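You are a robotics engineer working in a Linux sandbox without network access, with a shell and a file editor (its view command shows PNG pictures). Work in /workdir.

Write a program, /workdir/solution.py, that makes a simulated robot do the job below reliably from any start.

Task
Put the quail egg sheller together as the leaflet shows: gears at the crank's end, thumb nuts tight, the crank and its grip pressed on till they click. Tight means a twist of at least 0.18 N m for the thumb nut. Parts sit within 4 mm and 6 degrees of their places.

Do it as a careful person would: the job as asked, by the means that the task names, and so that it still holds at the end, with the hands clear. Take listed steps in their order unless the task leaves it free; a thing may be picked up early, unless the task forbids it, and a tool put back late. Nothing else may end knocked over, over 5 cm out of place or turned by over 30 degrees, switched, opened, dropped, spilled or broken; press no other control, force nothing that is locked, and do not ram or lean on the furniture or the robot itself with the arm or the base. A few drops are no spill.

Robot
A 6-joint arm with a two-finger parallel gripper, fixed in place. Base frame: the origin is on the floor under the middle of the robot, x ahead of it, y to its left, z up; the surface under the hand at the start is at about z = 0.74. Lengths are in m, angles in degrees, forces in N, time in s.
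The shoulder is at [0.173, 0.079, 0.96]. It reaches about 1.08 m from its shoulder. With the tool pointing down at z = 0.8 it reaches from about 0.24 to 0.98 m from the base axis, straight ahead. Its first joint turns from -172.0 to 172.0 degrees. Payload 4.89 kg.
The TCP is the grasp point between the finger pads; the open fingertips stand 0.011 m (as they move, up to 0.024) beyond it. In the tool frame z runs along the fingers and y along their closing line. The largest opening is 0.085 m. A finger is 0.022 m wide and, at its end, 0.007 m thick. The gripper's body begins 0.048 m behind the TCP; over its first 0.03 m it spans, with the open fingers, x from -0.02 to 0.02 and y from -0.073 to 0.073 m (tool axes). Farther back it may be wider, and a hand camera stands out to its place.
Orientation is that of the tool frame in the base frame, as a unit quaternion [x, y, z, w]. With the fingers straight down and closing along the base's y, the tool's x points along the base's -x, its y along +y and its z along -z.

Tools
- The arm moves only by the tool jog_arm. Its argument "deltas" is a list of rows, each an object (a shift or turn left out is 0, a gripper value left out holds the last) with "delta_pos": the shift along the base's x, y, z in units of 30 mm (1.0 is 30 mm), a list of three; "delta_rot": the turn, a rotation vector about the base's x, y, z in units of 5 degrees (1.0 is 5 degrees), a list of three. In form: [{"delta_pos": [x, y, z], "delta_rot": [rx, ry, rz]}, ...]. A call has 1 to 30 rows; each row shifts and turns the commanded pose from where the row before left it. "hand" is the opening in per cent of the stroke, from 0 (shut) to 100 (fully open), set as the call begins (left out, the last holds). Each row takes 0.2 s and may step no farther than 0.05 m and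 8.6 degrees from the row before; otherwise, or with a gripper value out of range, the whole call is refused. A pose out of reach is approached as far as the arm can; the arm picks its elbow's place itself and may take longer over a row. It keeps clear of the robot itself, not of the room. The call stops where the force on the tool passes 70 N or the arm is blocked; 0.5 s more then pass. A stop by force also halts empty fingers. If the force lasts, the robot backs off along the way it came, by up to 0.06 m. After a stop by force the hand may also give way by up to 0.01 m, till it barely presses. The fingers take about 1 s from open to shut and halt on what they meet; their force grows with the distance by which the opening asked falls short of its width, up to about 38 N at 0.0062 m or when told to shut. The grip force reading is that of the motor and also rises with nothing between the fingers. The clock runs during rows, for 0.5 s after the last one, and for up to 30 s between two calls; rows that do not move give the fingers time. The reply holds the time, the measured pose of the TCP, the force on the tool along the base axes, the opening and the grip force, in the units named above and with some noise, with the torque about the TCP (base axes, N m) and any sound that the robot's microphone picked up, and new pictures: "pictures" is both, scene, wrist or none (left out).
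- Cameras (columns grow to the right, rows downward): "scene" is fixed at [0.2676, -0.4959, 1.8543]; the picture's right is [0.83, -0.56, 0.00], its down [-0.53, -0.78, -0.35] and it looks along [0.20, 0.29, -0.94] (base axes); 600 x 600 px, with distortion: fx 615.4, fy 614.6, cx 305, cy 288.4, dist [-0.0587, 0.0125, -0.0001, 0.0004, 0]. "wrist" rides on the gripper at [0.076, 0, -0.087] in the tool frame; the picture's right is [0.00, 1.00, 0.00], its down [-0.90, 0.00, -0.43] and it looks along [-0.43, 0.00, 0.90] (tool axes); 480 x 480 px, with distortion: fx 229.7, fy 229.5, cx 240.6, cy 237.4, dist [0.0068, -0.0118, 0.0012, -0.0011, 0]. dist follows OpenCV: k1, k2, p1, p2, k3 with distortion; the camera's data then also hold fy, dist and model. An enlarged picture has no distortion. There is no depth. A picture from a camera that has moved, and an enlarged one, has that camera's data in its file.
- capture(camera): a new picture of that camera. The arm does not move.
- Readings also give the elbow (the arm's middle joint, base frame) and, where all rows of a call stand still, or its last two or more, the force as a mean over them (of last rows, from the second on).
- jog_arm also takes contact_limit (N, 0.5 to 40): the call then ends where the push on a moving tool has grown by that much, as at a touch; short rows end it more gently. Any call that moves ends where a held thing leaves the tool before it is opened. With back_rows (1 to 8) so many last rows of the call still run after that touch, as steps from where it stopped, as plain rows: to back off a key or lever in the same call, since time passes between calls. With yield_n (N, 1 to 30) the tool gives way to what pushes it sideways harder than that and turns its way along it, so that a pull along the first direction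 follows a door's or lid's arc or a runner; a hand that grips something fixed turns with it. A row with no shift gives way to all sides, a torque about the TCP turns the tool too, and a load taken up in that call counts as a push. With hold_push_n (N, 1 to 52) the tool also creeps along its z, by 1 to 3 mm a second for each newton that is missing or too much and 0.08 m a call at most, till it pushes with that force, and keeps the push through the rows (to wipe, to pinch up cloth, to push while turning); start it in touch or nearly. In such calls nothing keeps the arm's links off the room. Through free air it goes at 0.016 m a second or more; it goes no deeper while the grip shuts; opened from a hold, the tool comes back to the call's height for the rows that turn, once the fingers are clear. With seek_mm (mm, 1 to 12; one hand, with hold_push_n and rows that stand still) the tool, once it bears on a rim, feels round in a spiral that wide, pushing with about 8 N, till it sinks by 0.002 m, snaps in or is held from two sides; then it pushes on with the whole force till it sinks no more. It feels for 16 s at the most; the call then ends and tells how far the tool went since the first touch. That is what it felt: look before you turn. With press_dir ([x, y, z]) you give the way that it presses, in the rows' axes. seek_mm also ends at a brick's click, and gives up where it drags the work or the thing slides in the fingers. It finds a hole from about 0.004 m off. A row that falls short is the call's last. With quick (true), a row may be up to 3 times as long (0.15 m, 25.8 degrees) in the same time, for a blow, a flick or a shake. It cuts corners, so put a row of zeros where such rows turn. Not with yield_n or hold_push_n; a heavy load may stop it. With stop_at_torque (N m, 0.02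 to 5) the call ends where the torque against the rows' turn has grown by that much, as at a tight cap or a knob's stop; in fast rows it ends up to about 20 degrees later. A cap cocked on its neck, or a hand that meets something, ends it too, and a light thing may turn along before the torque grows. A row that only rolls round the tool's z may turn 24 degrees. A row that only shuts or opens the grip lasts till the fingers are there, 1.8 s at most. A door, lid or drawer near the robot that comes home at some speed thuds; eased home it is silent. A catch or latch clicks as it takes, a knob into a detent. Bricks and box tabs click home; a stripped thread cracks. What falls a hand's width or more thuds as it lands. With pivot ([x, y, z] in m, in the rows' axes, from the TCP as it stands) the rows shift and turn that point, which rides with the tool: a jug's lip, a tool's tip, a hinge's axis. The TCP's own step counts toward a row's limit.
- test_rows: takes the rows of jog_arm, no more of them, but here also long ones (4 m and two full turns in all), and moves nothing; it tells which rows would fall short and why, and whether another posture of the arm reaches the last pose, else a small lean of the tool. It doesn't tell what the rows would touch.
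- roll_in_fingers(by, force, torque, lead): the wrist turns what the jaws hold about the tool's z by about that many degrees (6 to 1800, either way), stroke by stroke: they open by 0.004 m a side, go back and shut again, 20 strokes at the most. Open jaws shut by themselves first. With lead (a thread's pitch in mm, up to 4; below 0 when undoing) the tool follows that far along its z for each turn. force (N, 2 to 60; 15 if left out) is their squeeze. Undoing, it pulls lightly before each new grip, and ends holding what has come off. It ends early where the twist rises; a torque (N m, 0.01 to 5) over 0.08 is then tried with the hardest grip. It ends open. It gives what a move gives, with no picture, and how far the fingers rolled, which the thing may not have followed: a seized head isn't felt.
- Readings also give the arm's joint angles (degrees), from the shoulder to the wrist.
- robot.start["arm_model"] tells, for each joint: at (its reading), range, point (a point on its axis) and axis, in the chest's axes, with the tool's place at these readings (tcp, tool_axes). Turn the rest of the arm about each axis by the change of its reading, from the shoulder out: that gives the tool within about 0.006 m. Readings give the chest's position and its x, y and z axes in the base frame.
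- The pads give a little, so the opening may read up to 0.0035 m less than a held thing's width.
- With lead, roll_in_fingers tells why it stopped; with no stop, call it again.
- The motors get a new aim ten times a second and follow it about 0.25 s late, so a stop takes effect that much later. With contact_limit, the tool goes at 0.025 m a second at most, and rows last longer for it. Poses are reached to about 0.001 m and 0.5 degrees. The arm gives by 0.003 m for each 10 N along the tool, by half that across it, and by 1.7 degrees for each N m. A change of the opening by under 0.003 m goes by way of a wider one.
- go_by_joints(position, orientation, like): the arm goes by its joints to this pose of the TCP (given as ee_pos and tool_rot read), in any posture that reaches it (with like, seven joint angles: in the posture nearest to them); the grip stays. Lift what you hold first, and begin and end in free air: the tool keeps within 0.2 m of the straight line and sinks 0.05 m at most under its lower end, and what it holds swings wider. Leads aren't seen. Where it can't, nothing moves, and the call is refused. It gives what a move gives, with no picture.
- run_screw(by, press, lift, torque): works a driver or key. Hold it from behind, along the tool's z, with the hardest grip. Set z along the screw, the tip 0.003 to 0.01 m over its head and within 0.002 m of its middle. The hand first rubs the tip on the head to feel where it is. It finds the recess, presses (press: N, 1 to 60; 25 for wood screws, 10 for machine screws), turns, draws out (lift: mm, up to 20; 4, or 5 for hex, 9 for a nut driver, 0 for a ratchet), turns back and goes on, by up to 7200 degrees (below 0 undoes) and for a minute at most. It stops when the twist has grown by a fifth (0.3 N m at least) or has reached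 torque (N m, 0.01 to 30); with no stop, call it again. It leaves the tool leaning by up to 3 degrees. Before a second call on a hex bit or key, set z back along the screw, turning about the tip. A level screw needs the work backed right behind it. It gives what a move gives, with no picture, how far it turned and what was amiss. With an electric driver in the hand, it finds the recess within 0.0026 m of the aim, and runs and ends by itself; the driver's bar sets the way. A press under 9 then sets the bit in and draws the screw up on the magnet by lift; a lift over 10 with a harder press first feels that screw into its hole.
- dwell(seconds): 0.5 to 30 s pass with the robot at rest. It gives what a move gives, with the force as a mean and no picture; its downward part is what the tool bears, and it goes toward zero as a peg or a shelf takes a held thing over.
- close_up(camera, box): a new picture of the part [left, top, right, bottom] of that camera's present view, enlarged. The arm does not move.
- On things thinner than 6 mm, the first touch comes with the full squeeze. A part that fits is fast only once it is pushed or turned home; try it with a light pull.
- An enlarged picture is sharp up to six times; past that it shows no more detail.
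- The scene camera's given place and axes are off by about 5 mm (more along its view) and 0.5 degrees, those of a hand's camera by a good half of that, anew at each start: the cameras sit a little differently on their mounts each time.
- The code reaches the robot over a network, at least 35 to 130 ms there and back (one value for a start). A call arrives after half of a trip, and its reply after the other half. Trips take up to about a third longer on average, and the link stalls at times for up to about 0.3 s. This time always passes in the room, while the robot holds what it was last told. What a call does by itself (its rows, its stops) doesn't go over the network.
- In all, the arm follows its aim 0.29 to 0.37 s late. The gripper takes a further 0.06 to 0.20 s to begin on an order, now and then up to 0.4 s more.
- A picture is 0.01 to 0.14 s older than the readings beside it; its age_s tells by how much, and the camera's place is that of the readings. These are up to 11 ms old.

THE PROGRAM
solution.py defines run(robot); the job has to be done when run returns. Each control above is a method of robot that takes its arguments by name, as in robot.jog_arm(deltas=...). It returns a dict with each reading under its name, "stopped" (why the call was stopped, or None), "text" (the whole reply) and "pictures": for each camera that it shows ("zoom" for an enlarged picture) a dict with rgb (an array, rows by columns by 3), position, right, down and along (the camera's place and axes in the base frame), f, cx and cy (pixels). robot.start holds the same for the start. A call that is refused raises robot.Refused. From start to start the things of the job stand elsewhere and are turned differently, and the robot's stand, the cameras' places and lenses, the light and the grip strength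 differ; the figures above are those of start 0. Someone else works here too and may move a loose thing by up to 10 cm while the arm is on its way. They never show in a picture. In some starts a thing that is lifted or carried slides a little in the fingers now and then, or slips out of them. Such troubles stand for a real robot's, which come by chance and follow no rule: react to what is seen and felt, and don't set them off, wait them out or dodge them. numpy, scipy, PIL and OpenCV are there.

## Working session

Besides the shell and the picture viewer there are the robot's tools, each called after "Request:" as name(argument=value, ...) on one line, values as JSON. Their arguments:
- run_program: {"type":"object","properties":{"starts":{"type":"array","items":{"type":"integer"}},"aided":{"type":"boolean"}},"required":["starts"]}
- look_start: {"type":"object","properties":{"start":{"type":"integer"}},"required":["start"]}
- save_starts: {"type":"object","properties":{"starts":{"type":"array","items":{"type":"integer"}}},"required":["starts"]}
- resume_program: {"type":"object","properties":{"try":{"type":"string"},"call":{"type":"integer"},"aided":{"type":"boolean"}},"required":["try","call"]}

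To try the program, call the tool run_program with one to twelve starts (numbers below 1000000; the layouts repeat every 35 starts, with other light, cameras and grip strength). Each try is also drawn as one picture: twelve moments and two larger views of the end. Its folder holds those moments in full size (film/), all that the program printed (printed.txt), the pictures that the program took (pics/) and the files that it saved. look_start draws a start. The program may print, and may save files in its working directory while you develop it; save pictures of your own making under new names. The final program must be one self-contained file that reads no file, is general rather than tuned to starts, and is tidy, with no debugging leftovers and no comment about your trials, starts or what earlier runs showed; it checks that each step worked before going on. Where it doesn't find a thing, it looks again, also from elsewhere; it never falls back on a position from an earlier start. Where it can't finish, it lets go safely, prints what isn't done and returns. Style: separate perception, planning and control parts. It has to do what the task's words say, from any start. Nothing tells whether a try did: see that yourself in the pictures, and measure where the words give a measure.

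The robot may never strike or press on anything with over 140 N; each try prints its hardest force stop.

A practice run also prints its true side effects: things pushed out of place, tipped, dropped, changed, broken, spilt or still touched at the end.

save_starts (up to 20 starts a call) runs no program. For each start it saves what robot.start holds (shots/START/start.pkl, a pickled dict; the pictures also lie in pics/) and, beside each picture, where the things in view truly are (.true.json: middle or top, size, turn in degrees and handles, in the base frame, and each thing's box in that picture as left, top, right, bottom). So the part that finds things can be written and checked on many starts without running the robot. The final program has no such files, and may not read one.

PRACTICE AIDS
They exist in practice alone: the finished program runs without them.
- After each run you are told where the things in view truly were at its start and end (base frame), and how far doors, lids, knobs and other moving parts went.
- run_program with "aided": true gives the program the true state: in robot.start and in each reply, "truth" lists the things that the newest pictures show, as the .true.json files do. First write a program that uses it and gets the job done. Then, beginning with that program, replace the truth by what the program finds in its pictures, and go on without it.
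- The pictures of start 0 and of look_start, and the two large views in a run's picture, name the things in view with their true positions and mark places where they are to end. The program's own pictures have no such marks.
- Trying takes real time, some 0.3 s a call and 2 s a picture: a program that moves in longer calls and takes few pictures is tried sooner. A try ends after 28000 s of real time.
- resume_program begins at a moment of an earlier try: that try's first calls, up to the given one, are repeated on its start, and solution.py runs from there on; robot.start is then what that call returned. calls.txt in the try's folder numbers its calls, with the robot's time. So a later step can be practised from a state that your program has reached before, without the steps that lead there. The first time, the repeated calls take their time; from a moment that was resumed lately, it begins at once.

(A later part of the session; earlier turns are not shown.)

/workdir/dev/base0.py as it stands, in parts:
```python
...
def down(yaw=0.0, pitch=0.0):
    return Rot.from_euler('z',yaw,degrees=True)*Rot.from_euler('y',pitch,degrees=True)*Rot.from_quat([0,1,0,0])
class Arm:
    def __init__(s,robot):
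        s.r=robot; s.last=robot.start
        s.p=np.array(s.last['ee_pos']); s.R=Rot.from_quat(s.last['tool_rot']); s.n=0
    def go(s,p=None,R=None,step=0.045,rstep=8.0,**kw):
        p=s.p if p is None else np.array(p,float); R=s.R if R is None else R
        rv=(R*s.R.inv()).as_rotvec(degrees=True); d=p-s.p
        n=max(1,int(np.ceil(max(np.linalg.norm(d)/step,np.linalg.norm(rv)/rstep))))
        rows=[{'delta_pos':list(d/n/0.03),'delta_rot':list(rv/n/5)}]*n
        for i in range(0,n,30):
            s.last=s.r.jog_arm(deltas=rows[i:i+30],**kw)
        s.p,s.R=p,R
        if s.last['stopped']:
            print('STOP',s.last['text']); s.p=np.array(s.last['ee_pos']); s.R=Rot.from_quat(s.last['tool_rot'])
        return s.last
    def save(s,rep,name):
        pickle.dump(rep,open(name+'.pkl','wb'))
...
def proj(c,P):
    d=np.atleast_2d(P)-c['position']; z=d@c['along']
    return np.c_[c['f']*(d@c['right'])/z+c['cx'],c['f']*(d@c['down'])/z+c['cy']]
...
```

View /workdir/tmp/m1.png

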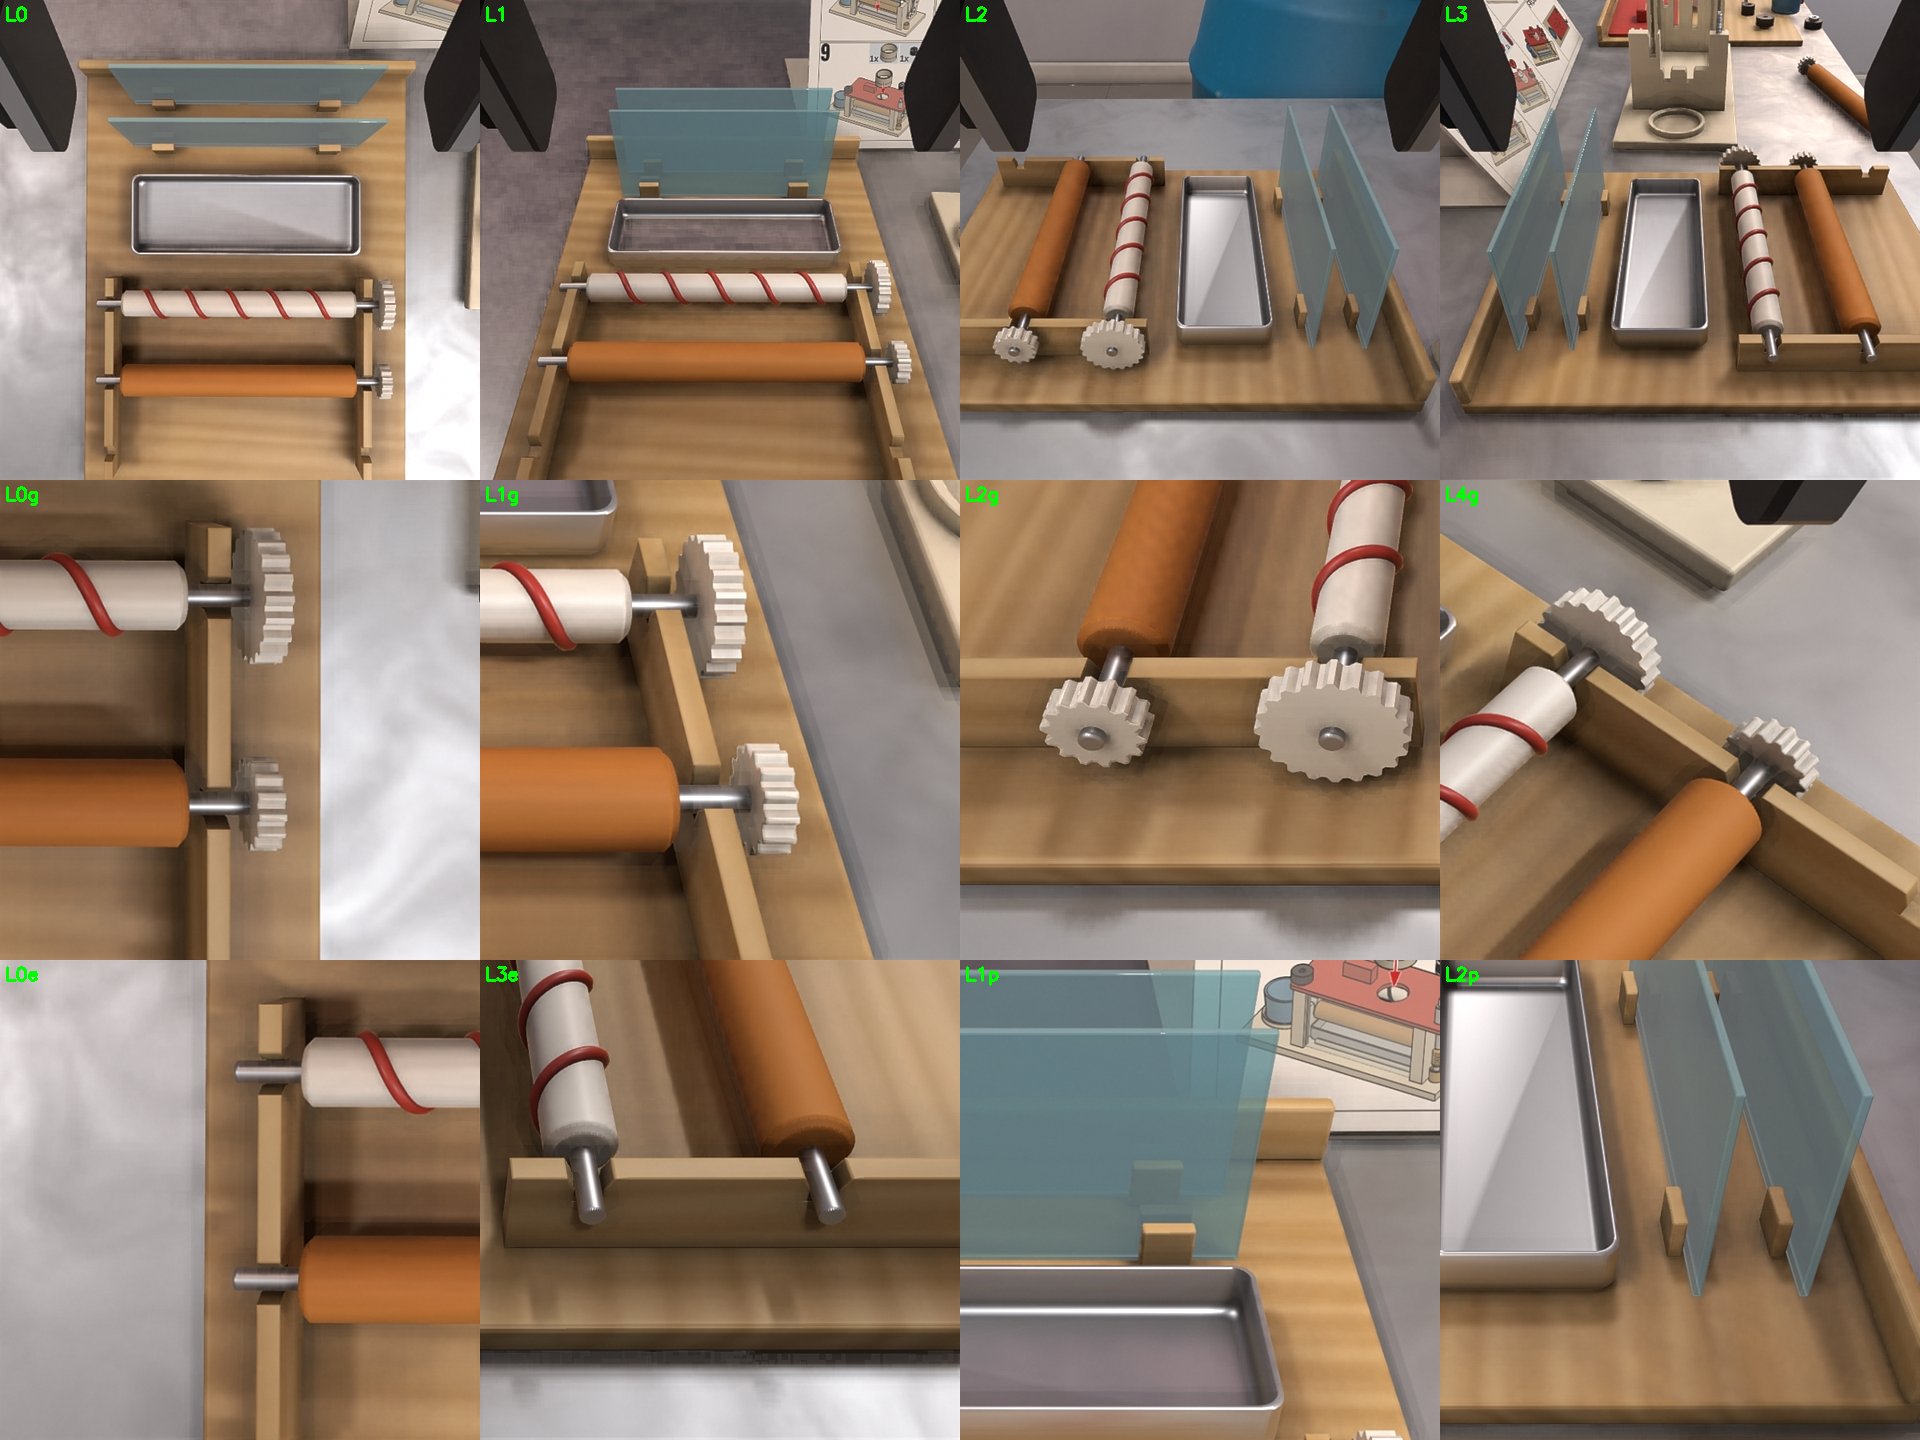

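View /workdir/tmp/m2.png

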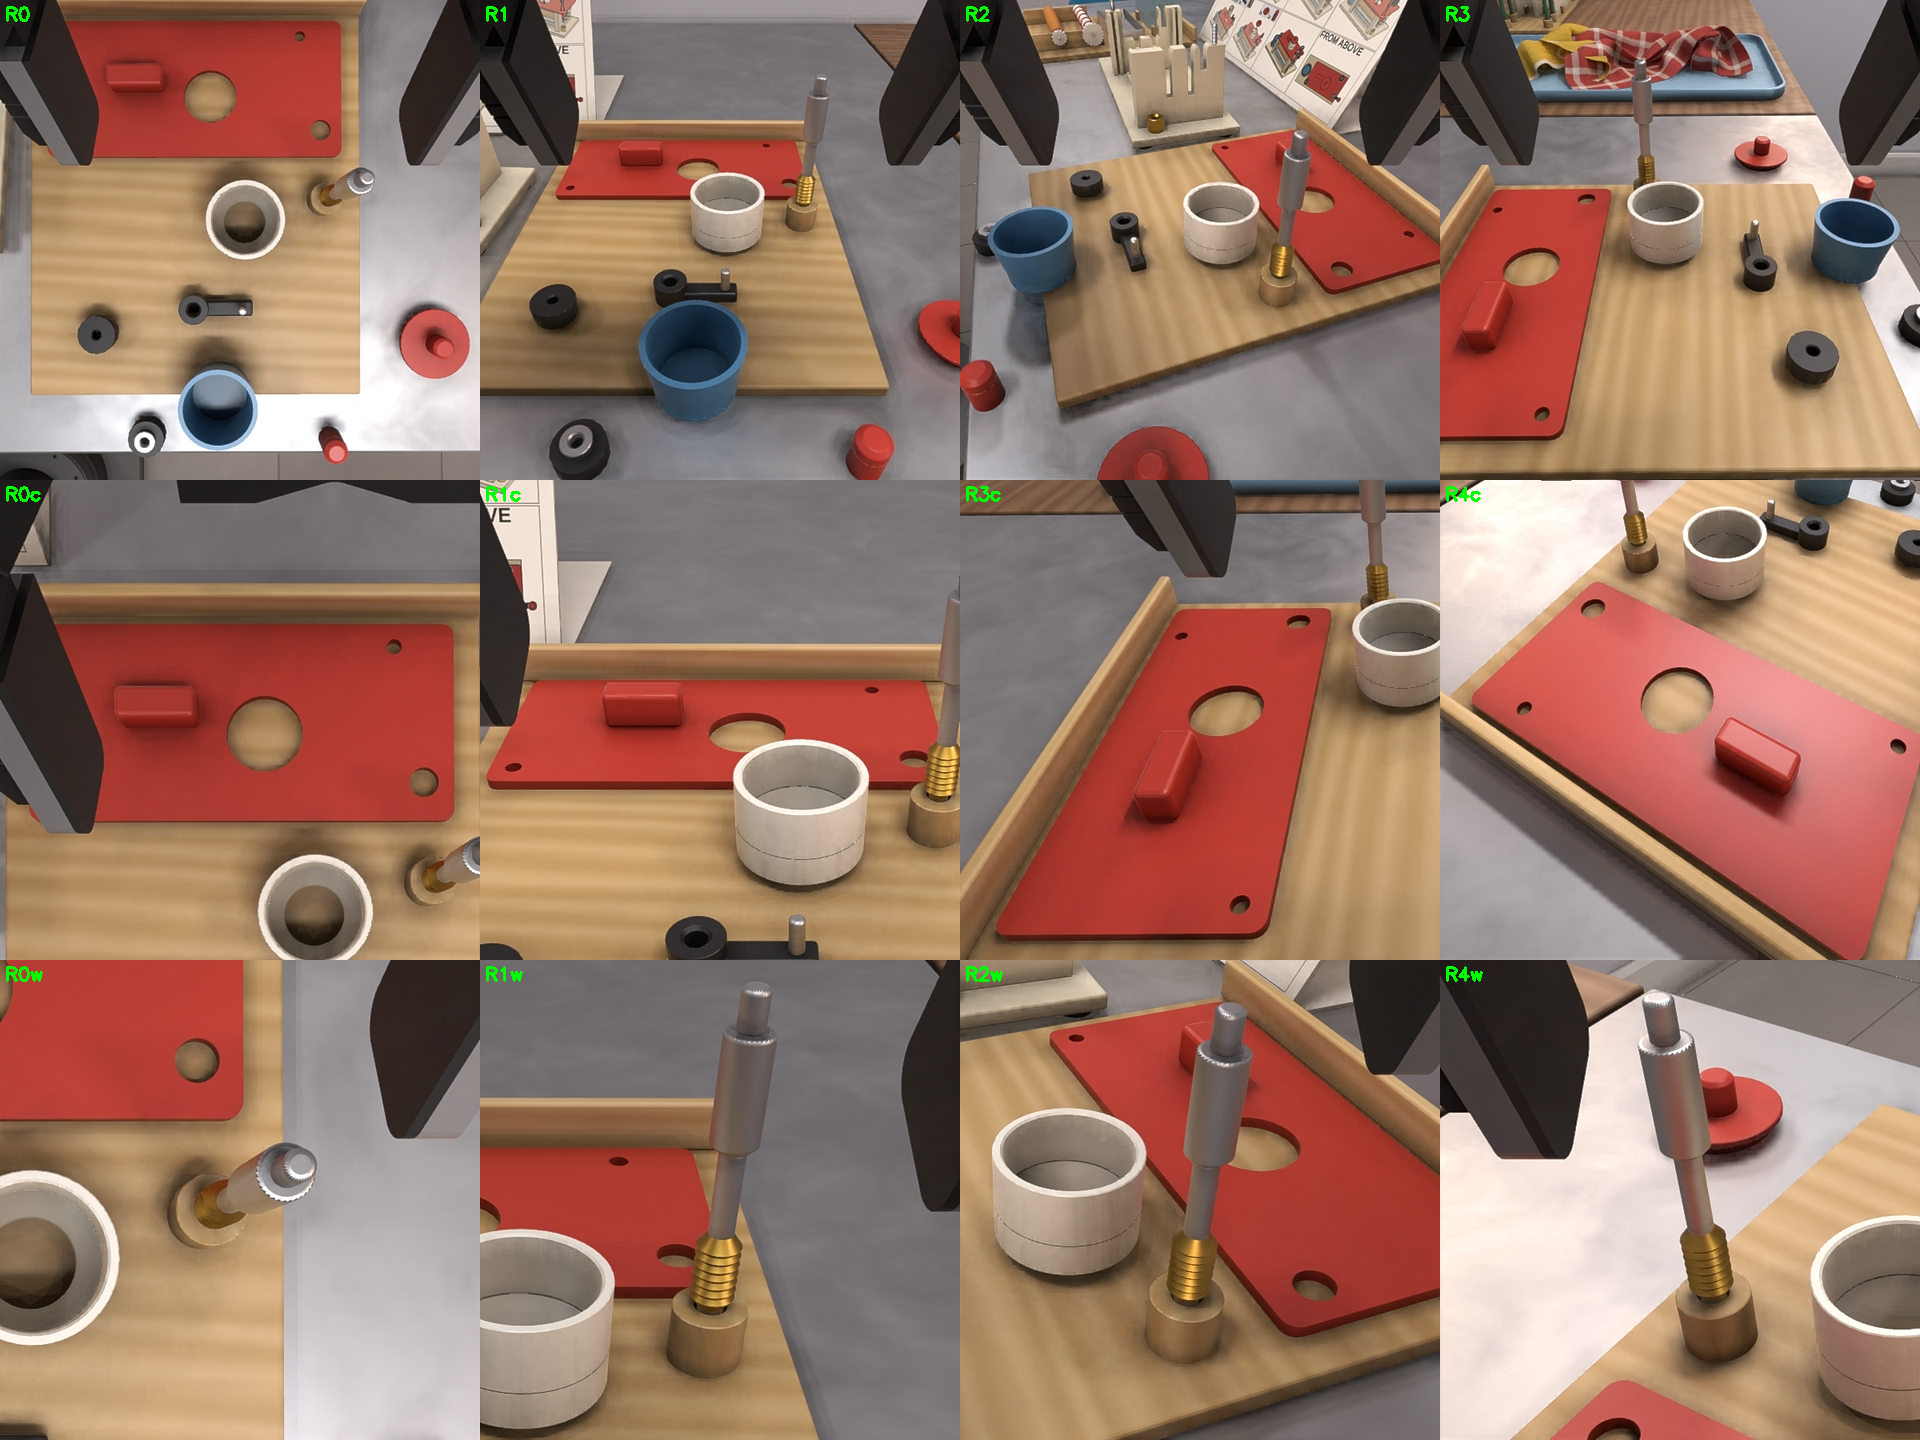

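View /workdir/tmp/m.png

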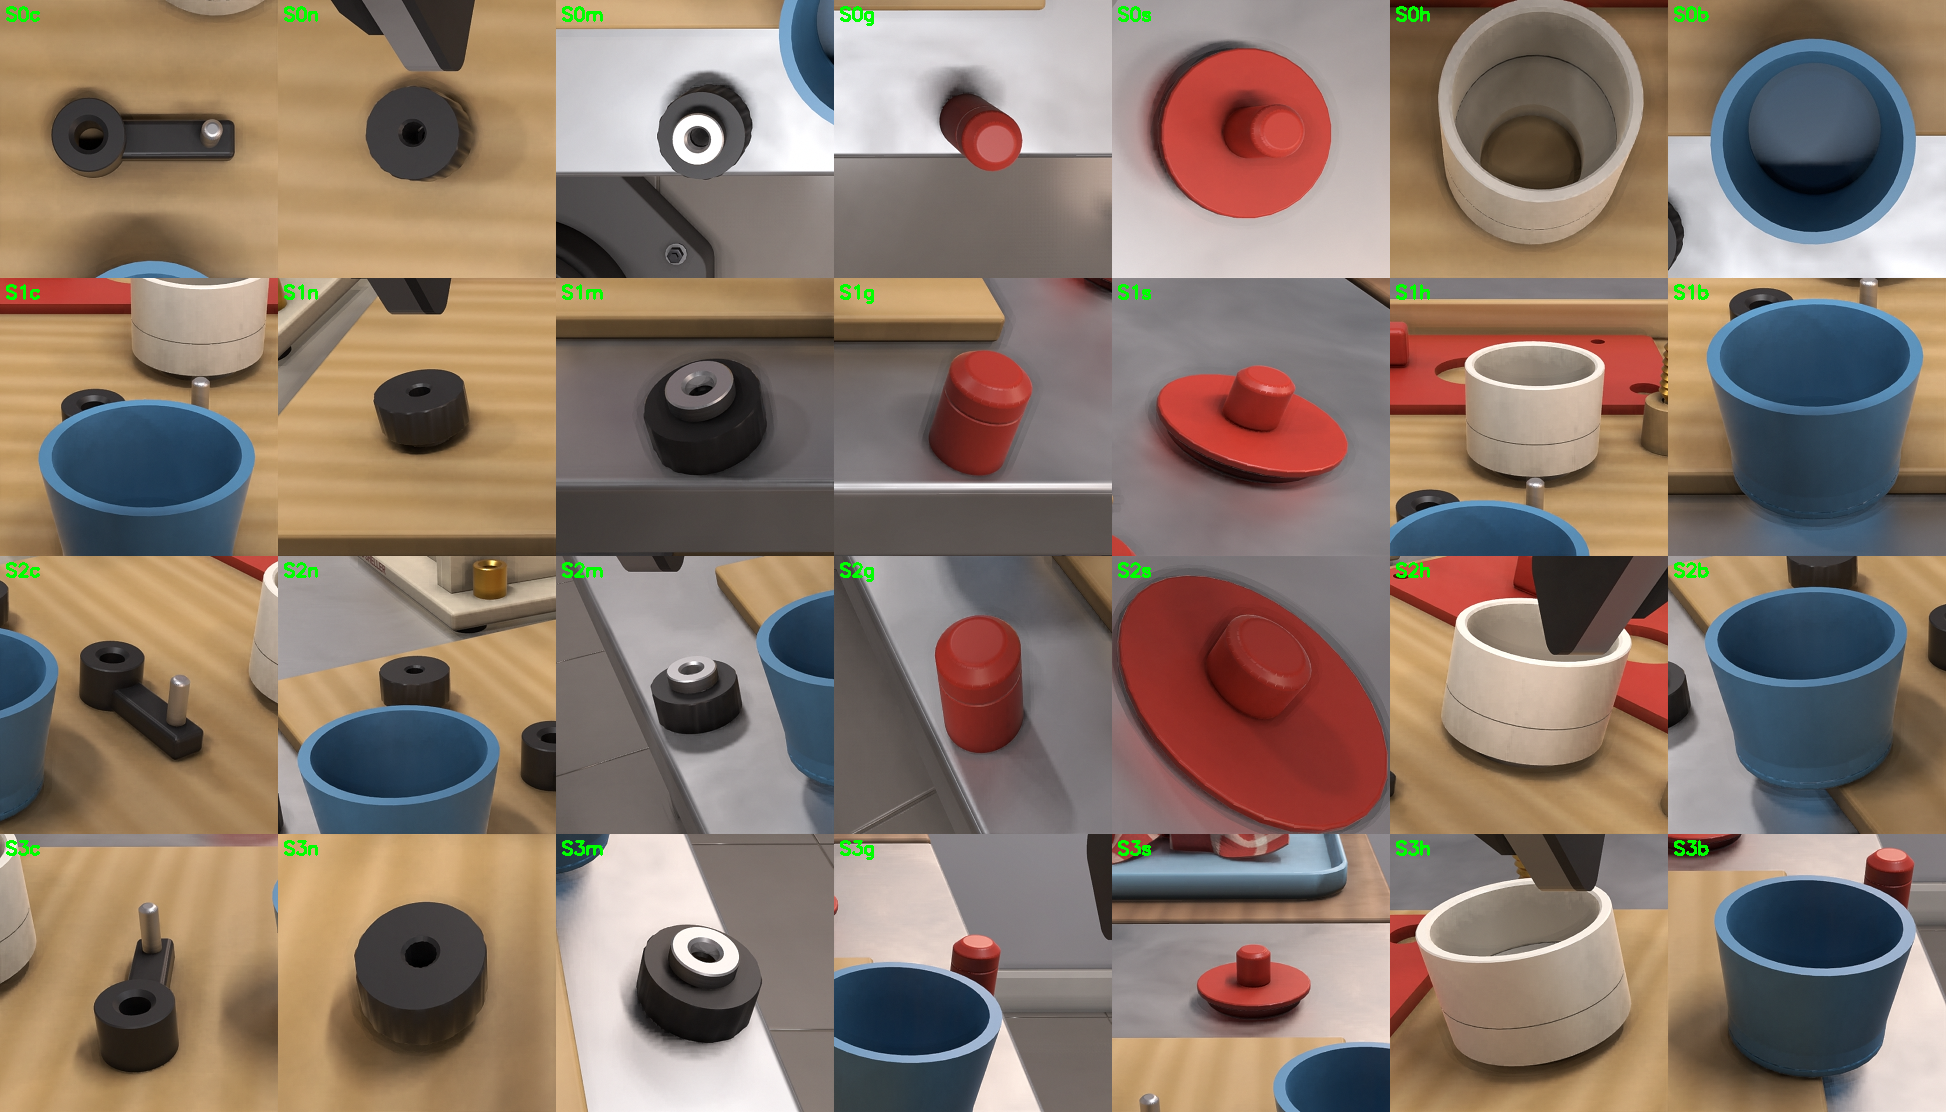

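```bash
cd /workdir; mkdir -p data; cp -r runs/005_start1 data/s1a; cp -r runs/006_start1 data/s1b; rm -rf data/*/pics data/*/film; cat > dev/ba.py <<'E'
import pickle,glob,cv2,numpy as np,itertools,sys
from scipy.spatial.transform import Rotation as Rot
from scipy.optimize import least_squares
fs=sorted(sum([glob.glob(d+'/*.pkl') for d in sys.argv[1:]],[]))
V=[]
sift=cv2.SIFT_create(1500,contrastThreshold=0.02)
for f in fs:
    r=pickle.load(open(f,'rb')); p=r['pictures']['zoom']
    g=cv2.cvtColor(p['rgb'],cv2.COLOR_RGB2GRAY)
    k,d=sift.detectAndCompute(g,None)
    if d is None or len(k)<10: continue
    R=np.c_[p['right'],p['down'],p['along']]; R=Rot.from_matrix(R).as_matrix()
    uv=np.array([q.pt for q in k])-0.25
    V.append(dict(n=f,R=R,t=p['position'],x=np.c_[(uv-[p['cx'],p['cy']])/p['f'],np.ones(len(uv))],d=d,f=p['f']))
    if 'pose' in r and len(V)%12==0:
        Rt=Rot.from_quat(r['pose'][1]); print(f,np.round(Rt.inv().apply(p['position']-r['pose'][0]),4),np.round(Rt.inv().apply(p['along']),4),p['f'],p['cx'],p['cy'])
bf=cv2.BFMatcher()
M=[]
def epi(Ra,ta,xa,Rb,tb,xb):
    da=np.einsum('...ij,...j->...i',Ra,xa); db=np.einsum('...ij,...j->...i',Rb,xb)
    n=np.cross(da,db); return np.sum(n*(tb-ta),-1)/np.linalg.norm(n,axis=-1)
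for a,b in itertools.combinations(V,2):
    if np.linalg.norm(a['t']-b['t'])<0.03: continue
    m=[x for x,y in bf.knnMatch(a['d'],b['d'],k=2) if x.distance<0.7*y.distance]
    if len(m)<6: continue
    xa=a['x'][[x.queryIdx for x in m]]; xb=b['x'][[x.trainIdx for x in m]]
    e=epi(a['R'],a['t'],xa,b['R'],b['t'],xb); ok=(abs(e)<0.008)&(np.linalg.norm(xa-xb,axis=1)>0.02)
    if ok.sum()>=6 and ok.mean()>0.4:
        for i in np.where(ok)[0][:60]: M.append((a['R'],a['t'],xa[i],b['R'],b['t'],xb[i]))
Ra,ta,xa,Rb,tb,xb=map(np.array,zip(*M)); print(len(M))
def res(q):
    dR=Rot.from_rotvec(q[3:6]).as_matrix(); s=np.array([1+q[6],1+q[6],1]) if len(q)>6 else 1
    return 1000*epi(Ra@dR,ta+Ra@q[:3],xa*s,Rb@dR,tb+Rb@q[:3],xb*s)
for n in (6,7):
    q=np.zeros(n)
    for fs_ in (3,1,0.3,0.2): s=least_squares(res,q,loss='cauchy',f_scale=fs_,x_scale=1e-3); q=s.x
    print(np.round(q[:3]*1000,2),np.round(np.degrees(q[3:6]),3),q[6:],np.median(abs(res(q*0))),np.median(abs(res(q))), np.sqrt(np.diag(np.linalg.inv(s.jac.T@s.jac)))*200)
E
python3 dev/ba.py data/s1a data/s1b
```

```text
data/s1a/fr3b.pkl [ 0.076   0.0001 -0.0869] [-4.311e-01  7.000e-04  9.023e-01] 908.9 228.1 422.1
data/s1b/L2p.pkl [ 0.0764  0.0002 -0.087 ] [-0.4293 -0.0024  0.9032] 1028.3 450.3 369.5
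data/s1b/R1.pkl [ 0.0762 -0.     -0.0871] [-0.4325 -0.001   0.9016] 439.9 240.5 241.3
data/s1b/S0.pkl [ 0.0767 -0.     -0.0868] [-0.4324 -0.0013  0.9017] 443.6 240.5 243.3
data/s1b/S1h.pkl [ 0.0763 -0.     -0.0874] [-0.4326 -0.0016  0.9016] 1378.4 297.4 -51.4
data/s1b/S3.pkl [ 0.0759 -0.0004 -0.0867] [-0.4308  0.0024  0.9024] 443.6 240.5 243.3
1075
[ 2.47 -0.22 -1.82] [ 0.062  0.074 -0.002] [] 1.1371496680171826 0.2855295269193136 [0.1234409  0.1305242  0.08816308 0.27028355 0.25509129 0.06011853]
[2.28 0.28 1.84] [ 0.154  0.101 -0.004] [0.00778254] 1.1371496680171826 0.27649307689411307 [0.1448664  0.15174528 0.39119233 0.27446608 0.29359865 0.06158248
 0.79741174]
```

```bash
cd /workdir; cat > dev/ortho.py <<'E'
import pickle,cv2,numpy as np
from scipy.spatial.transform import Rotation as Rot
Q=np.r_[2.28e-3,0.28e-3,1.84e-3,np.radians([0.154,0.101,0]),0.0078]
def load(f,q=None):
    q=Q if q is None else q
    p=list(pickle.load(open(f,'rb'))['pictures'].values())[0]
    R=Rot.from_matrix(np.c_[p['right'],p['down'],p['along']]).as_matrix()
    return dict(rgb=p['rgb'],R=R@Rot.from_rotvec(q[3:6]).as_matrix(),t=(p['position']+R@q[:3])*1000,f=p['f']/(1+q[6]),c=np.array([p['cx'],p['cy']]))
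def pr(v,P):
    d=(P-v['t'])@v['R']; return d[...,:2]/d[...,2:]*v['f']+v['c']
def ortho(v,org,yaw,axis,val,ur,vr,s=6,g=10):
    R=Rot.from_euler('z',yaw,degrees=True).as_matrix()
    U,W=np.meshgrid(np.arange(ur[0],ur[1],1/s),np.arange(vr[1],vr[0],-1/s))
    P=np.stack({'z':[U,W,U*0+val],'x':[U*0+val,U,W],'y':[U,U*0+val,W]}[axis],-1)@R.T+org
    uv=pr(v,P).astype(np.float32)
    im=cv2.remap(v['rgb'][:,:,::-1].copy(),uv[...,0],uv[...,1],cv2.INTER_CUBIC)
    ov=im.copy()
    for u in range(int(np.ceil(ur[0]/g)*g),int(ur[1]),g):
        x=int(round((u-ur[0])*s)); cv2.line(ov,(x,0),(x,9999),(255,0,0),1)
    for w in range(int(np.ceil(vr[0]/g)*g),int(vr[1]),g):
        y=int(round((vr[1]-w)*s)); cv2.line(ov,(0,y),(9999,y),(255,0,0),1)
    im=cv2.addWeighted(im,0.7,ov,0.3,0)
    for u in range(int(np.ceil(ur[0]/g)*g),int(ur[1]),g): cv2.putText(im,str(u),(int((u-ur[0])*s)+1,12),0,0.38,(0,0,255),1)
    for w in range(int(np.ceil(vr[0]/g)*g),int(vr[1]),g): cv2.putText(im,str(w),(1,int((vr[1]-w)*s)-2),0,0.38,(0,0,255),1)
    return im
def sheet(ims,W=1900,out='/workdir/tmp/m.png'):
    x=y=h=0; C=np.zeros((4000,W,3),np.uint8)
    for im in ims:
        if x+im.shape[1]>W: x=0;y+=h+4;h=0
        C[y:y+im.shape[0],x:x+im.shape[1]]=im; x+=im.shape[1]+4; h=max(h,im.shape[0])
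    cv2.imwrite(out,C[:y+h])
def tri(obs):
    A=np.zeros((3,3));b=np.zeros(3);L=[]
    for v,uv in obs:
        d=v['R']@np.r_[(np.array(uv)-v['c'])/v['f'],1]; d/=np.linalg.norm(d); M=np.eye(3)-np.outer(d,d); A+=M;b+=M@v['t'];L.append((M,v['t']))
    P=np.linalg.solve(A,b); return P,max(np.linalg.norm(M@(P-t)) for M,t in L)
E
cat > tmp/t.py <<'E'
import sys; sys.path.insert(0,'dev')
from ortho import *
V=lambda n: load(f'data/s1a/{n}.pkl')
names=[f'fr{i}a' for i in range(6)]+[f'fr{i}b' for i in range(6)]
org=np.array([628,-133,740.]); R=Rot.from_euler('z',-93,degrees=True).as_matrix()
def T(nm,*pts):
    P,e=tri([(V(names[y//480*4+x//480]),(479-x%480,479-y%480)) for x,y in pts]); print(nm,np.round((P-org)@R,1),round(e,1))
T('stud a top',(392,60),(1375,131),(897,505))
T('stud b top',(1190,877),(1664,626),(884,1006),(1320,1073),(1556,1066))
T('bush top',(1091,341),(715,876))
T('wall a outer front top',(999,183),(672,758),(361,430))
T('wall a outer front bottom',(1043,332),(638,917))
T('wall b outer front top',(916,1077),(1333,1163),(1189,903))
T('wall b outer back top',(537,1061),(1210,509),(1116,973))
T('wall b outer front bottom',(882,1244),(1347,1344))
T('rib b back bottom',(415,1353),(1872,1260))
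T('rib b front bottom',(77,1342),(1610,1410))
T('rib a front bottom',(1850,350),(360,888))
T('base a back top',(1413,443),(922,760))
T('rail end a',(178,322),(682,385),(294,858),(1794,350))
T('rail end b',(1338,812),(1805,870),(134,1350))
E
python3 tmp/t.py
```

```text
stud a top [112.5  40.6 114.9] 0.2
stud b top [-67.5 -38.9 115. ] 0.9
bush top [128.1 -30.7  31.4] 0.3
wall a outer front top [117.3 -48.8  94.7] 1.1
wall a outer front bottom [118.6 -48.4  15.3] 0.2
wall b outer front top [-72.8 -48.5  95.3] 0.8
wall b outer back top [-72.8  50.6  95.5] 0.3
wall b outer front bottom [-73.1 -49.   15.1] 0.3
rib b back bottom [-55.5  51.1  14.4] 0.3
rib b front bottom [-54.6 -48.7  15.1] 0.6
rib a front bottom [101.6 -49.1  13.7] 0.3
base a back top [144.9  62.2  12.9] 0.5
rail end a [ 92.2 -30.8  19.6] 1.4
rail end b [-46.5 -29.9  19.2] 1.0
```

```bash
cd /workdir; cat > tmp/t.py <<'E'
import sys; sys.path.insert(0,'dev')
from ortho import *
V=lambda n: load(f'data/s1a/{n}.pkl')
org=np.array([628,-133,740.]); R=Rot.from_euler('z',-93,degrees=True).as_matrix(); org=org+R@[22.6,0.9,0]
O=lambda n,*a,**k: ortho(V(n),org,-93.05,*a,**k)
sheet([O('fr2a','x',96,(-55,55),(10,120),s=5.7),O('fr3a','x',78,(-55,55),(10,120),s=5.7),O('fr3b','x',-96,(-55,55),(10,120),s=5.7),
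O('fr0b','z',20,(-165,-55),(-55,55),s=5.7),O('fr0a','z',95,(60,110),(-55,55),s=5.7),O('fr2a','z',31,(80,130),(-55,55),s=5.7),O('fr2b','x',-84,(-55,55),(10,120),s=5.7)])
E
python3 tmp/t.py
```

```text
(no output)
```

View /workdir/tmp/m.png

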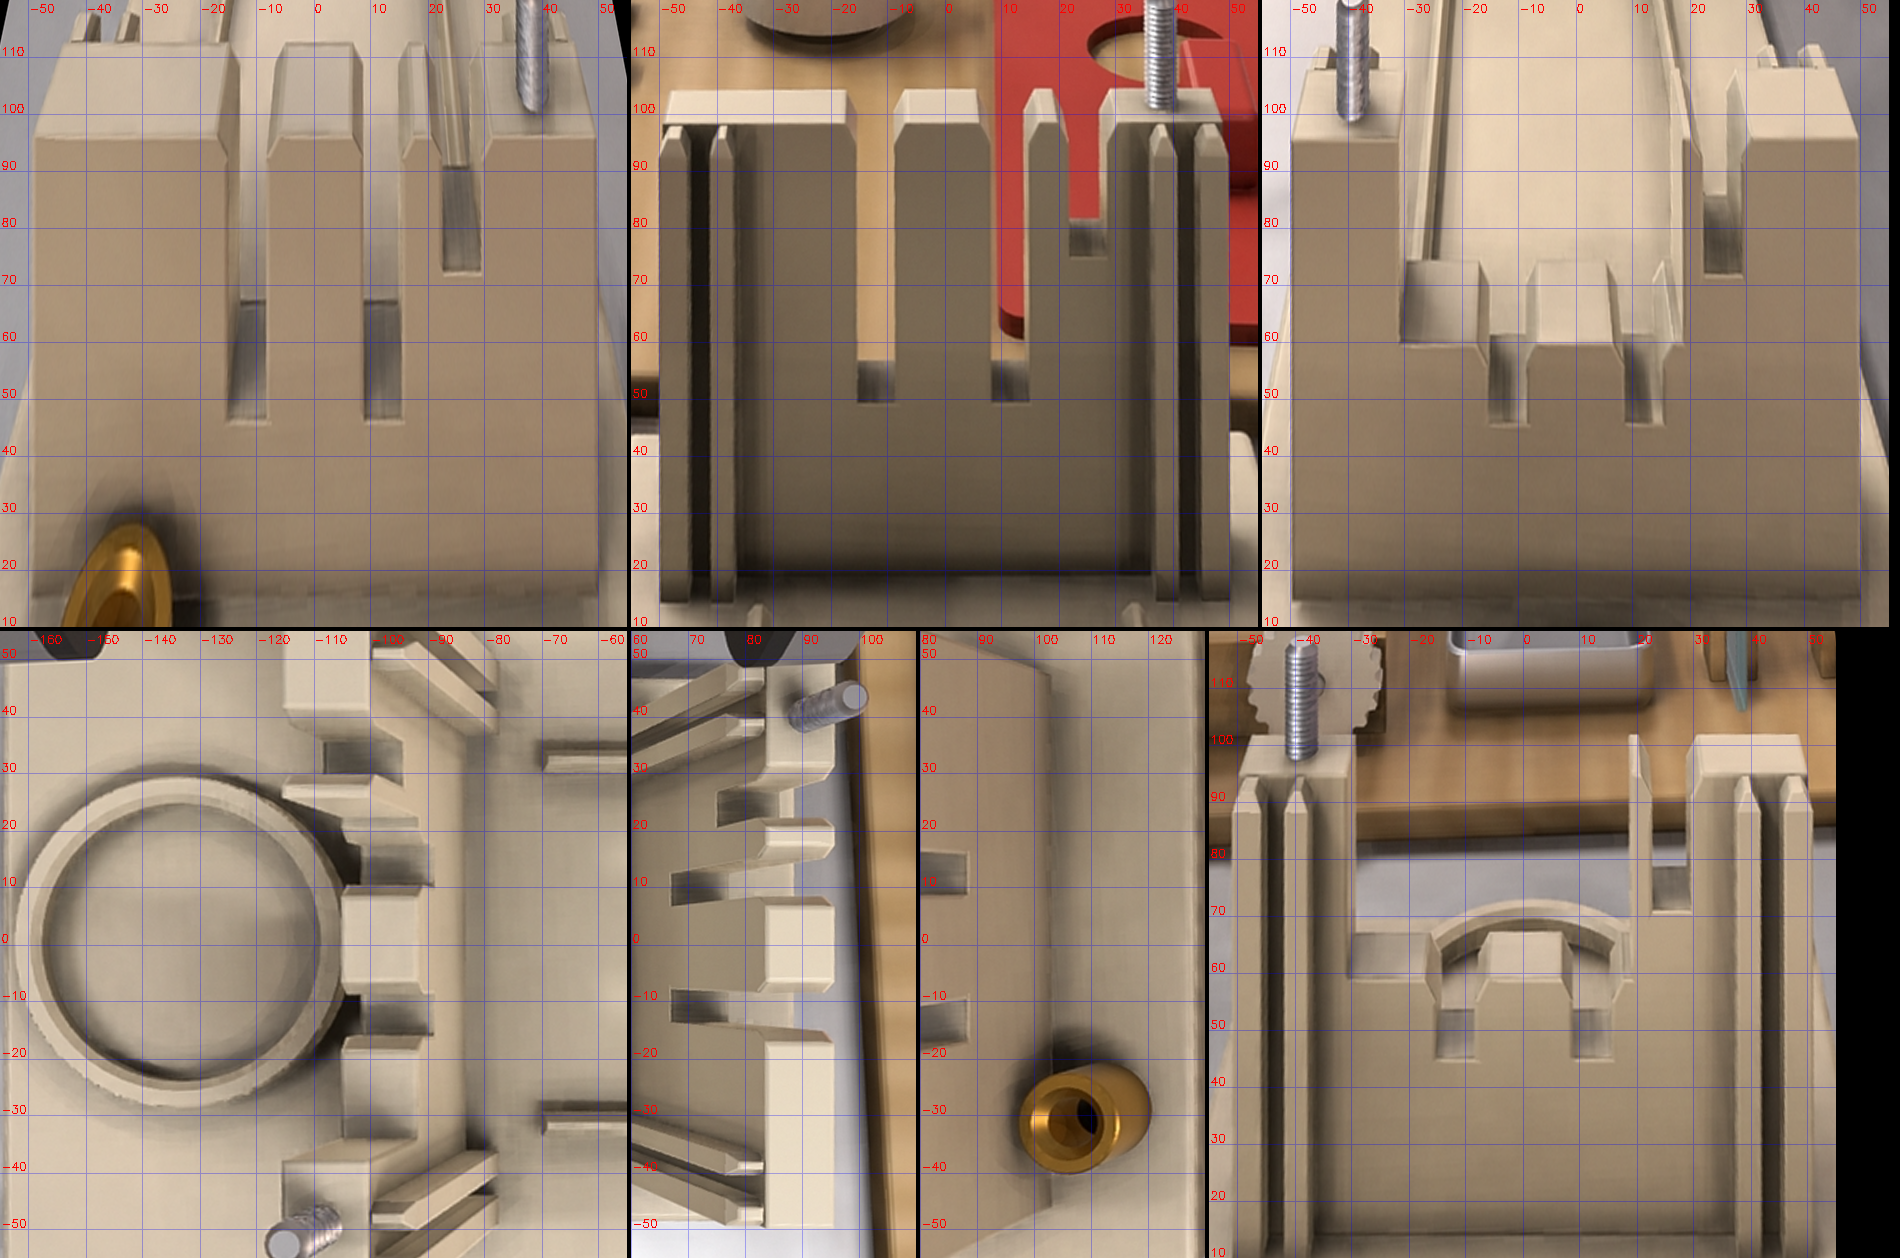

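```bash
cd /workdir; cat dev/base0.py > solution.py; cat >> solution.py <<'E'
def run(robot):
    a=Arm(robot)
    t0=time.time()
    def rep(tag,r=None):
        r=r or a.last
        print(tag,np.round(1000*(r['ee_pos']-P),1),np.round((Rot.from_quat(r['tool_rot'])*a.R.inv()).as_rotvec(degrees=True),2),r['finger_gap'],r['clock'],round(time.time()-t0,1))
    P=np.array([0.62,-0.13,1.0])
    a.go(P,down(0,0)); rep('arr')
    print(a.last.keys())
    for i in range(3): a.go(); rep('still')
    for i in range(3): r=robot.dwell(seconds=2); rep('dwell',r)
    print(r.keys())
    for d in ([.3,0,0],[.6,0,0],[.9,0,0],[.6,0,0],[.3,0,0],[0,0,0],[0,1,0],[0,0,0],[0,0,-10],[0,0,-20],[0,0,-30],[0,0,-50],[0,0,-30],[0,0,0],[50,0,0],[0,0,0],[0,50,0],[0,0,0],[0,-50,0],[0,0,0]):
        a.go(P+np.array(d)/1000); rep(d)
    a.go([0.62,-0.13,1.12],down(0,-12)); a.go()
    for h in (100,70,40,20,0):
        a.go(hand=h); a.go(); rep(h); print(a.last['gripper_force'])
        r=robot.close_up(camera='wrist',box=[0,0,480,480]); a.save(r,f'g{h}')
        r=robot.close_up(camera='wrist',box=[140,240,340,440]); a.save(r,f'gz{h}')
    r=robot.close_up(camera='wrist',box=[140,240,340,300]); print(r['text'],r['pictures']['zoom']['rgb'].shape)
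    r=robot.close_up(camera='wrist',box=[140.5,240.2,180.5,280.2]); print(r['text'],r['pictures']['zoom']['rgb'].shape)
    a.go([0.55,-0.2,1.25],down(0,-80)); a.go()
    s=robot.start['pictures']['scene']
    for h in (100,60,30,0):
        a.go(hand=h); a.go()
        u,v=proj(s,a.p-a.R.apply([0,0,0.06]))[0]
        r=robot.close_up(camera='scene',box=[int(u-80),int(v-80),int(u+80),int(v+80)]);r['pose']=(a.last['ee_pos'],a.last['tool_rot']); a.save(r,f'sc{h}')
    for k,R in enumerate((a.R*Rot.from_euler('z',90,degrees=True),)):
        a.go(R=R); a.go()
        u,v=proj(s,a.p-a.R.apply([0,0,0.09]))[0]
        r=robot.close_up(camera='scene',box=[int(u-110),int(v-110),int(u+110),int(v+110)]);r['pose']=(a.last['ee_pos'],a.last['tool_rot']); a.save(r,f'side{k}')
    print(robot.test_rows(deltas=[{'delta_pos':[30,0,0]}]))
    print(robot.test_rows(deltas=[{'delta_pos':[1,0,0]}]))
E
```

```text
(no output)
```

Request:
run_program(starts=[1], aided=true)

```text
start 1: the program ran to its end; ended at 65 s after 70 calls; force stops 0; side effects: none; picture: runs/007_start1/film.png
truly, at the start (base frame, m): sheller frame middle [0.628, -0.133, 0.797], turned -93.0 degrees; rubber roller middle [0.441, -0.101, 0.751], turned -76.0 degrees; rubber roller middle [0.527, 0.181, 0.771], turned -90.0 degrees; feed spiral middle [0.581, 0.181, 0.771], turned -90.0 degrees; shell pan middle [0.644, 0.18, 0.759], turned -90.0 degrees; side pane middle [0.697, 0.179, 0.79], turned -90.0 degrees; side pane middle [0.729, 0.179, 0.79], turned -90.0 degrees; red sheller cover middle [0.685, -0.425, 0.762], turned -90.0 degrees; white hopper middle [0.583, -0.463, 0.771], turned 20.0 degrees; hopper stopper middle [0.489, -0.61, 0.753], turned -164.0 degrees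; blue egg catcher middle [0.453, -0.444, 0.769], turned -13.0 degrees; worm shaft middle [0.6, -0.523, 0.81], turned -90.0 degrees; thumb nut middle [0.5, -0.354, 0.758], turned 121.0 degrees; thumb nut middle [0.417, -0.387, 0.748], turned 21.0 degrees; crank middle [0.518, -0.442, 0.762], turned -90.0 degrees; red crank grip middle [0.413, -0.53, 0.753], turned -90.0 degrees
truly, at the end (base frame, m): sheller frame middle [0.628, -0.133, 0.797], turned -93.0 degrees; rubber roller middle [0.441, -0.101, 0.751], turned -76.0 degrees; rubber roller middle [0.527, 0.181, 0.771], turned -90.0 degrees; feed spiral middle [0.581, 0.181, 0.771], turned -90.0 degrees; shell pan middle [0.644, 0.18, 0.759], turned -90.0 degrees; side pane middle [0.697, 0.179, 0.79], turned -90.0 degrees; side pane middle [0.729, 0.179, 0.79], turned -90.0 degrees; red sheller cover middle [0.685, -0.425, 0.762], turned -90.0 degrees; white hopper middle [0.583, -0.463, 0.771], turned 20.0 degrees; hopper stopper middle [0.489, -0.61, 0.753], turned -164.0 degrees; blue egg catcher middle [0.453, -0.444, 0.769], turned -13.0 degrees; worm shaft middle [0.6, -0.523, 0.81], turned -90.0 degrees; thumb nut middle [0.5, -0.354, 0.758], turned 121.0 degrees; thumb nut middle [0.417, -0.387, 0.748], turned 21.0 degrees; crank middle [0.518, -0.442, 0.762], turned -90.0 degrees; red crank grip middle [0.413, -0.53, 0.753], turned -90.0 degrees
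size': [0.018, 0.018, 0.027], 'yaw': -90.0, 'tilt': 0, 'foot_top_z': [0.74, 0.767]}], 'pictures': {}}
{'stopped': None, 'text': 'every row is in reach', 'every row is in reach': '', 'truth': [{'name': 'sheller frame', 'centre': [0.628, -0.133, 0.797], 'size': [0.29, 0.124, 0.115], 'yaw': -93.0, 'tilt': 0, 'foot_top_z': [0.74, 0.855]}, {'name': 'rubber roller', 'centre': [0.441, -0.101, 0.751], 'size': [0.208, 0.022, 0.022], 'yaw': -76.0, 'tilt': 0, 'foot_top_z': [0.74, 0.762]}, {'name': 'rubber roller', 'centre': [0.527, 0.181, 0.771], 'size': [0.208, 0.022, 0.022], 'yaw': -90.0, 'tilt': 0, 'foot_top_z': [0.76, 0.782]}, {'name': 'feed spiral', 'centre': [0.581, 0.181, 0.771], 'size': [0.208, 0.033, 0.033], 'yaw': -90.0, 'tilt': 0, 'foot_top_z': [0.754, 0.787]}, {'name': 'shell pan', 'centre': [0.644, 0.18, 0.759], 'size': [0.164, 0.058, 0.018], 'yaw': -90.0, 'tilt': 0, 'foot_top_z': [0.75, 0.768]}, {'name': 'side pane', 'centre': [0.697, 0.179, 0.79], 'size': [0.166, 0.003, 0.08], 'yaw': -90.0, 'tilt': 0, 'foot_top_z': [0.75, 0.83]}, {'name': 'side pane', 'centre': [0.729, 0.179, 0.79], 'size': [0.166, 0.003, 0.08], 'yaw': -90.0, 'tilt': 0, 'foot_top_z': [0.75, 0.83]}, {'name': 'red sheller cover', 'centre': [0.685, -0.425, 0.762], 'size': [0.223, 0.103, 0.025], 'yaw': -90.0, 'tilt': 0, 'foot_top_z': [0.75, 0.775]}, {'name': 'white hopper', 'centre': [0.583, -0.463, 0.771], 'size': [0.054, 0.054, 0.042], 'yaw': 20.0, 'tilt': 0, 'foot_top_z': [0.75, 0.792]}, {'name': 'hopper stopper', 'centre': [0.489, -0.61, 0.753], 'size': [0.054, 0.054, 0.026], 'yaw': -164.0, 'tilt': 0, 'foot_top_z': [0.74, 0.766]}, {'name': 'blue egg catcher', 'centre': [0.453, -0.444, 0.769], 'size': [0.054, 0.055, 0.038], 'yaw': -13.0, 'tilt': 0, 'foot_top_z': [0.75, 0.788]}, {'name': 'worm shaft',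 'centre': [0.6, -0.523, 0.81], 'size': [0.014, 0.014, 0.12], 'yaw': -90.0, 'tilt': 0, 'foot_top_z': [0.75, 0.87]}, {'name': 'thumb nut', 'centre': [0.5, -0.354, 0.758], 'size': [0.028, 0.027, 0.017], 'yaw': 121.0, 'tilt': 0, 'foot_top_z': [0.75, 0.767]}, {'name': 'thumb nut', 'centre': [0.417, -0.387, 0.748], 'size': [0.028, 0.027, 0.017], 'yaw': 21.0, 'tilt': 180, 'foot_top_z': [0.74, 0.757]}, {'name': 'crank', 'centre': [0.518, -0.442, 0.762], 'size': [0.055, 0.021, 0.025], 'yaw': -90.0, 'tilt': 0, 'foot_top_z': [0.75, 0.775]}, {'name': 'red crank grip', 'centre': [0.413, -0.53, 0.753], 'size': [0.018, 0.018, 0.027], 'yaw': -90.0, 'tilt': 0, 'foot_top_z': [0.74, 0.767]}], 'pictures': {}}
```

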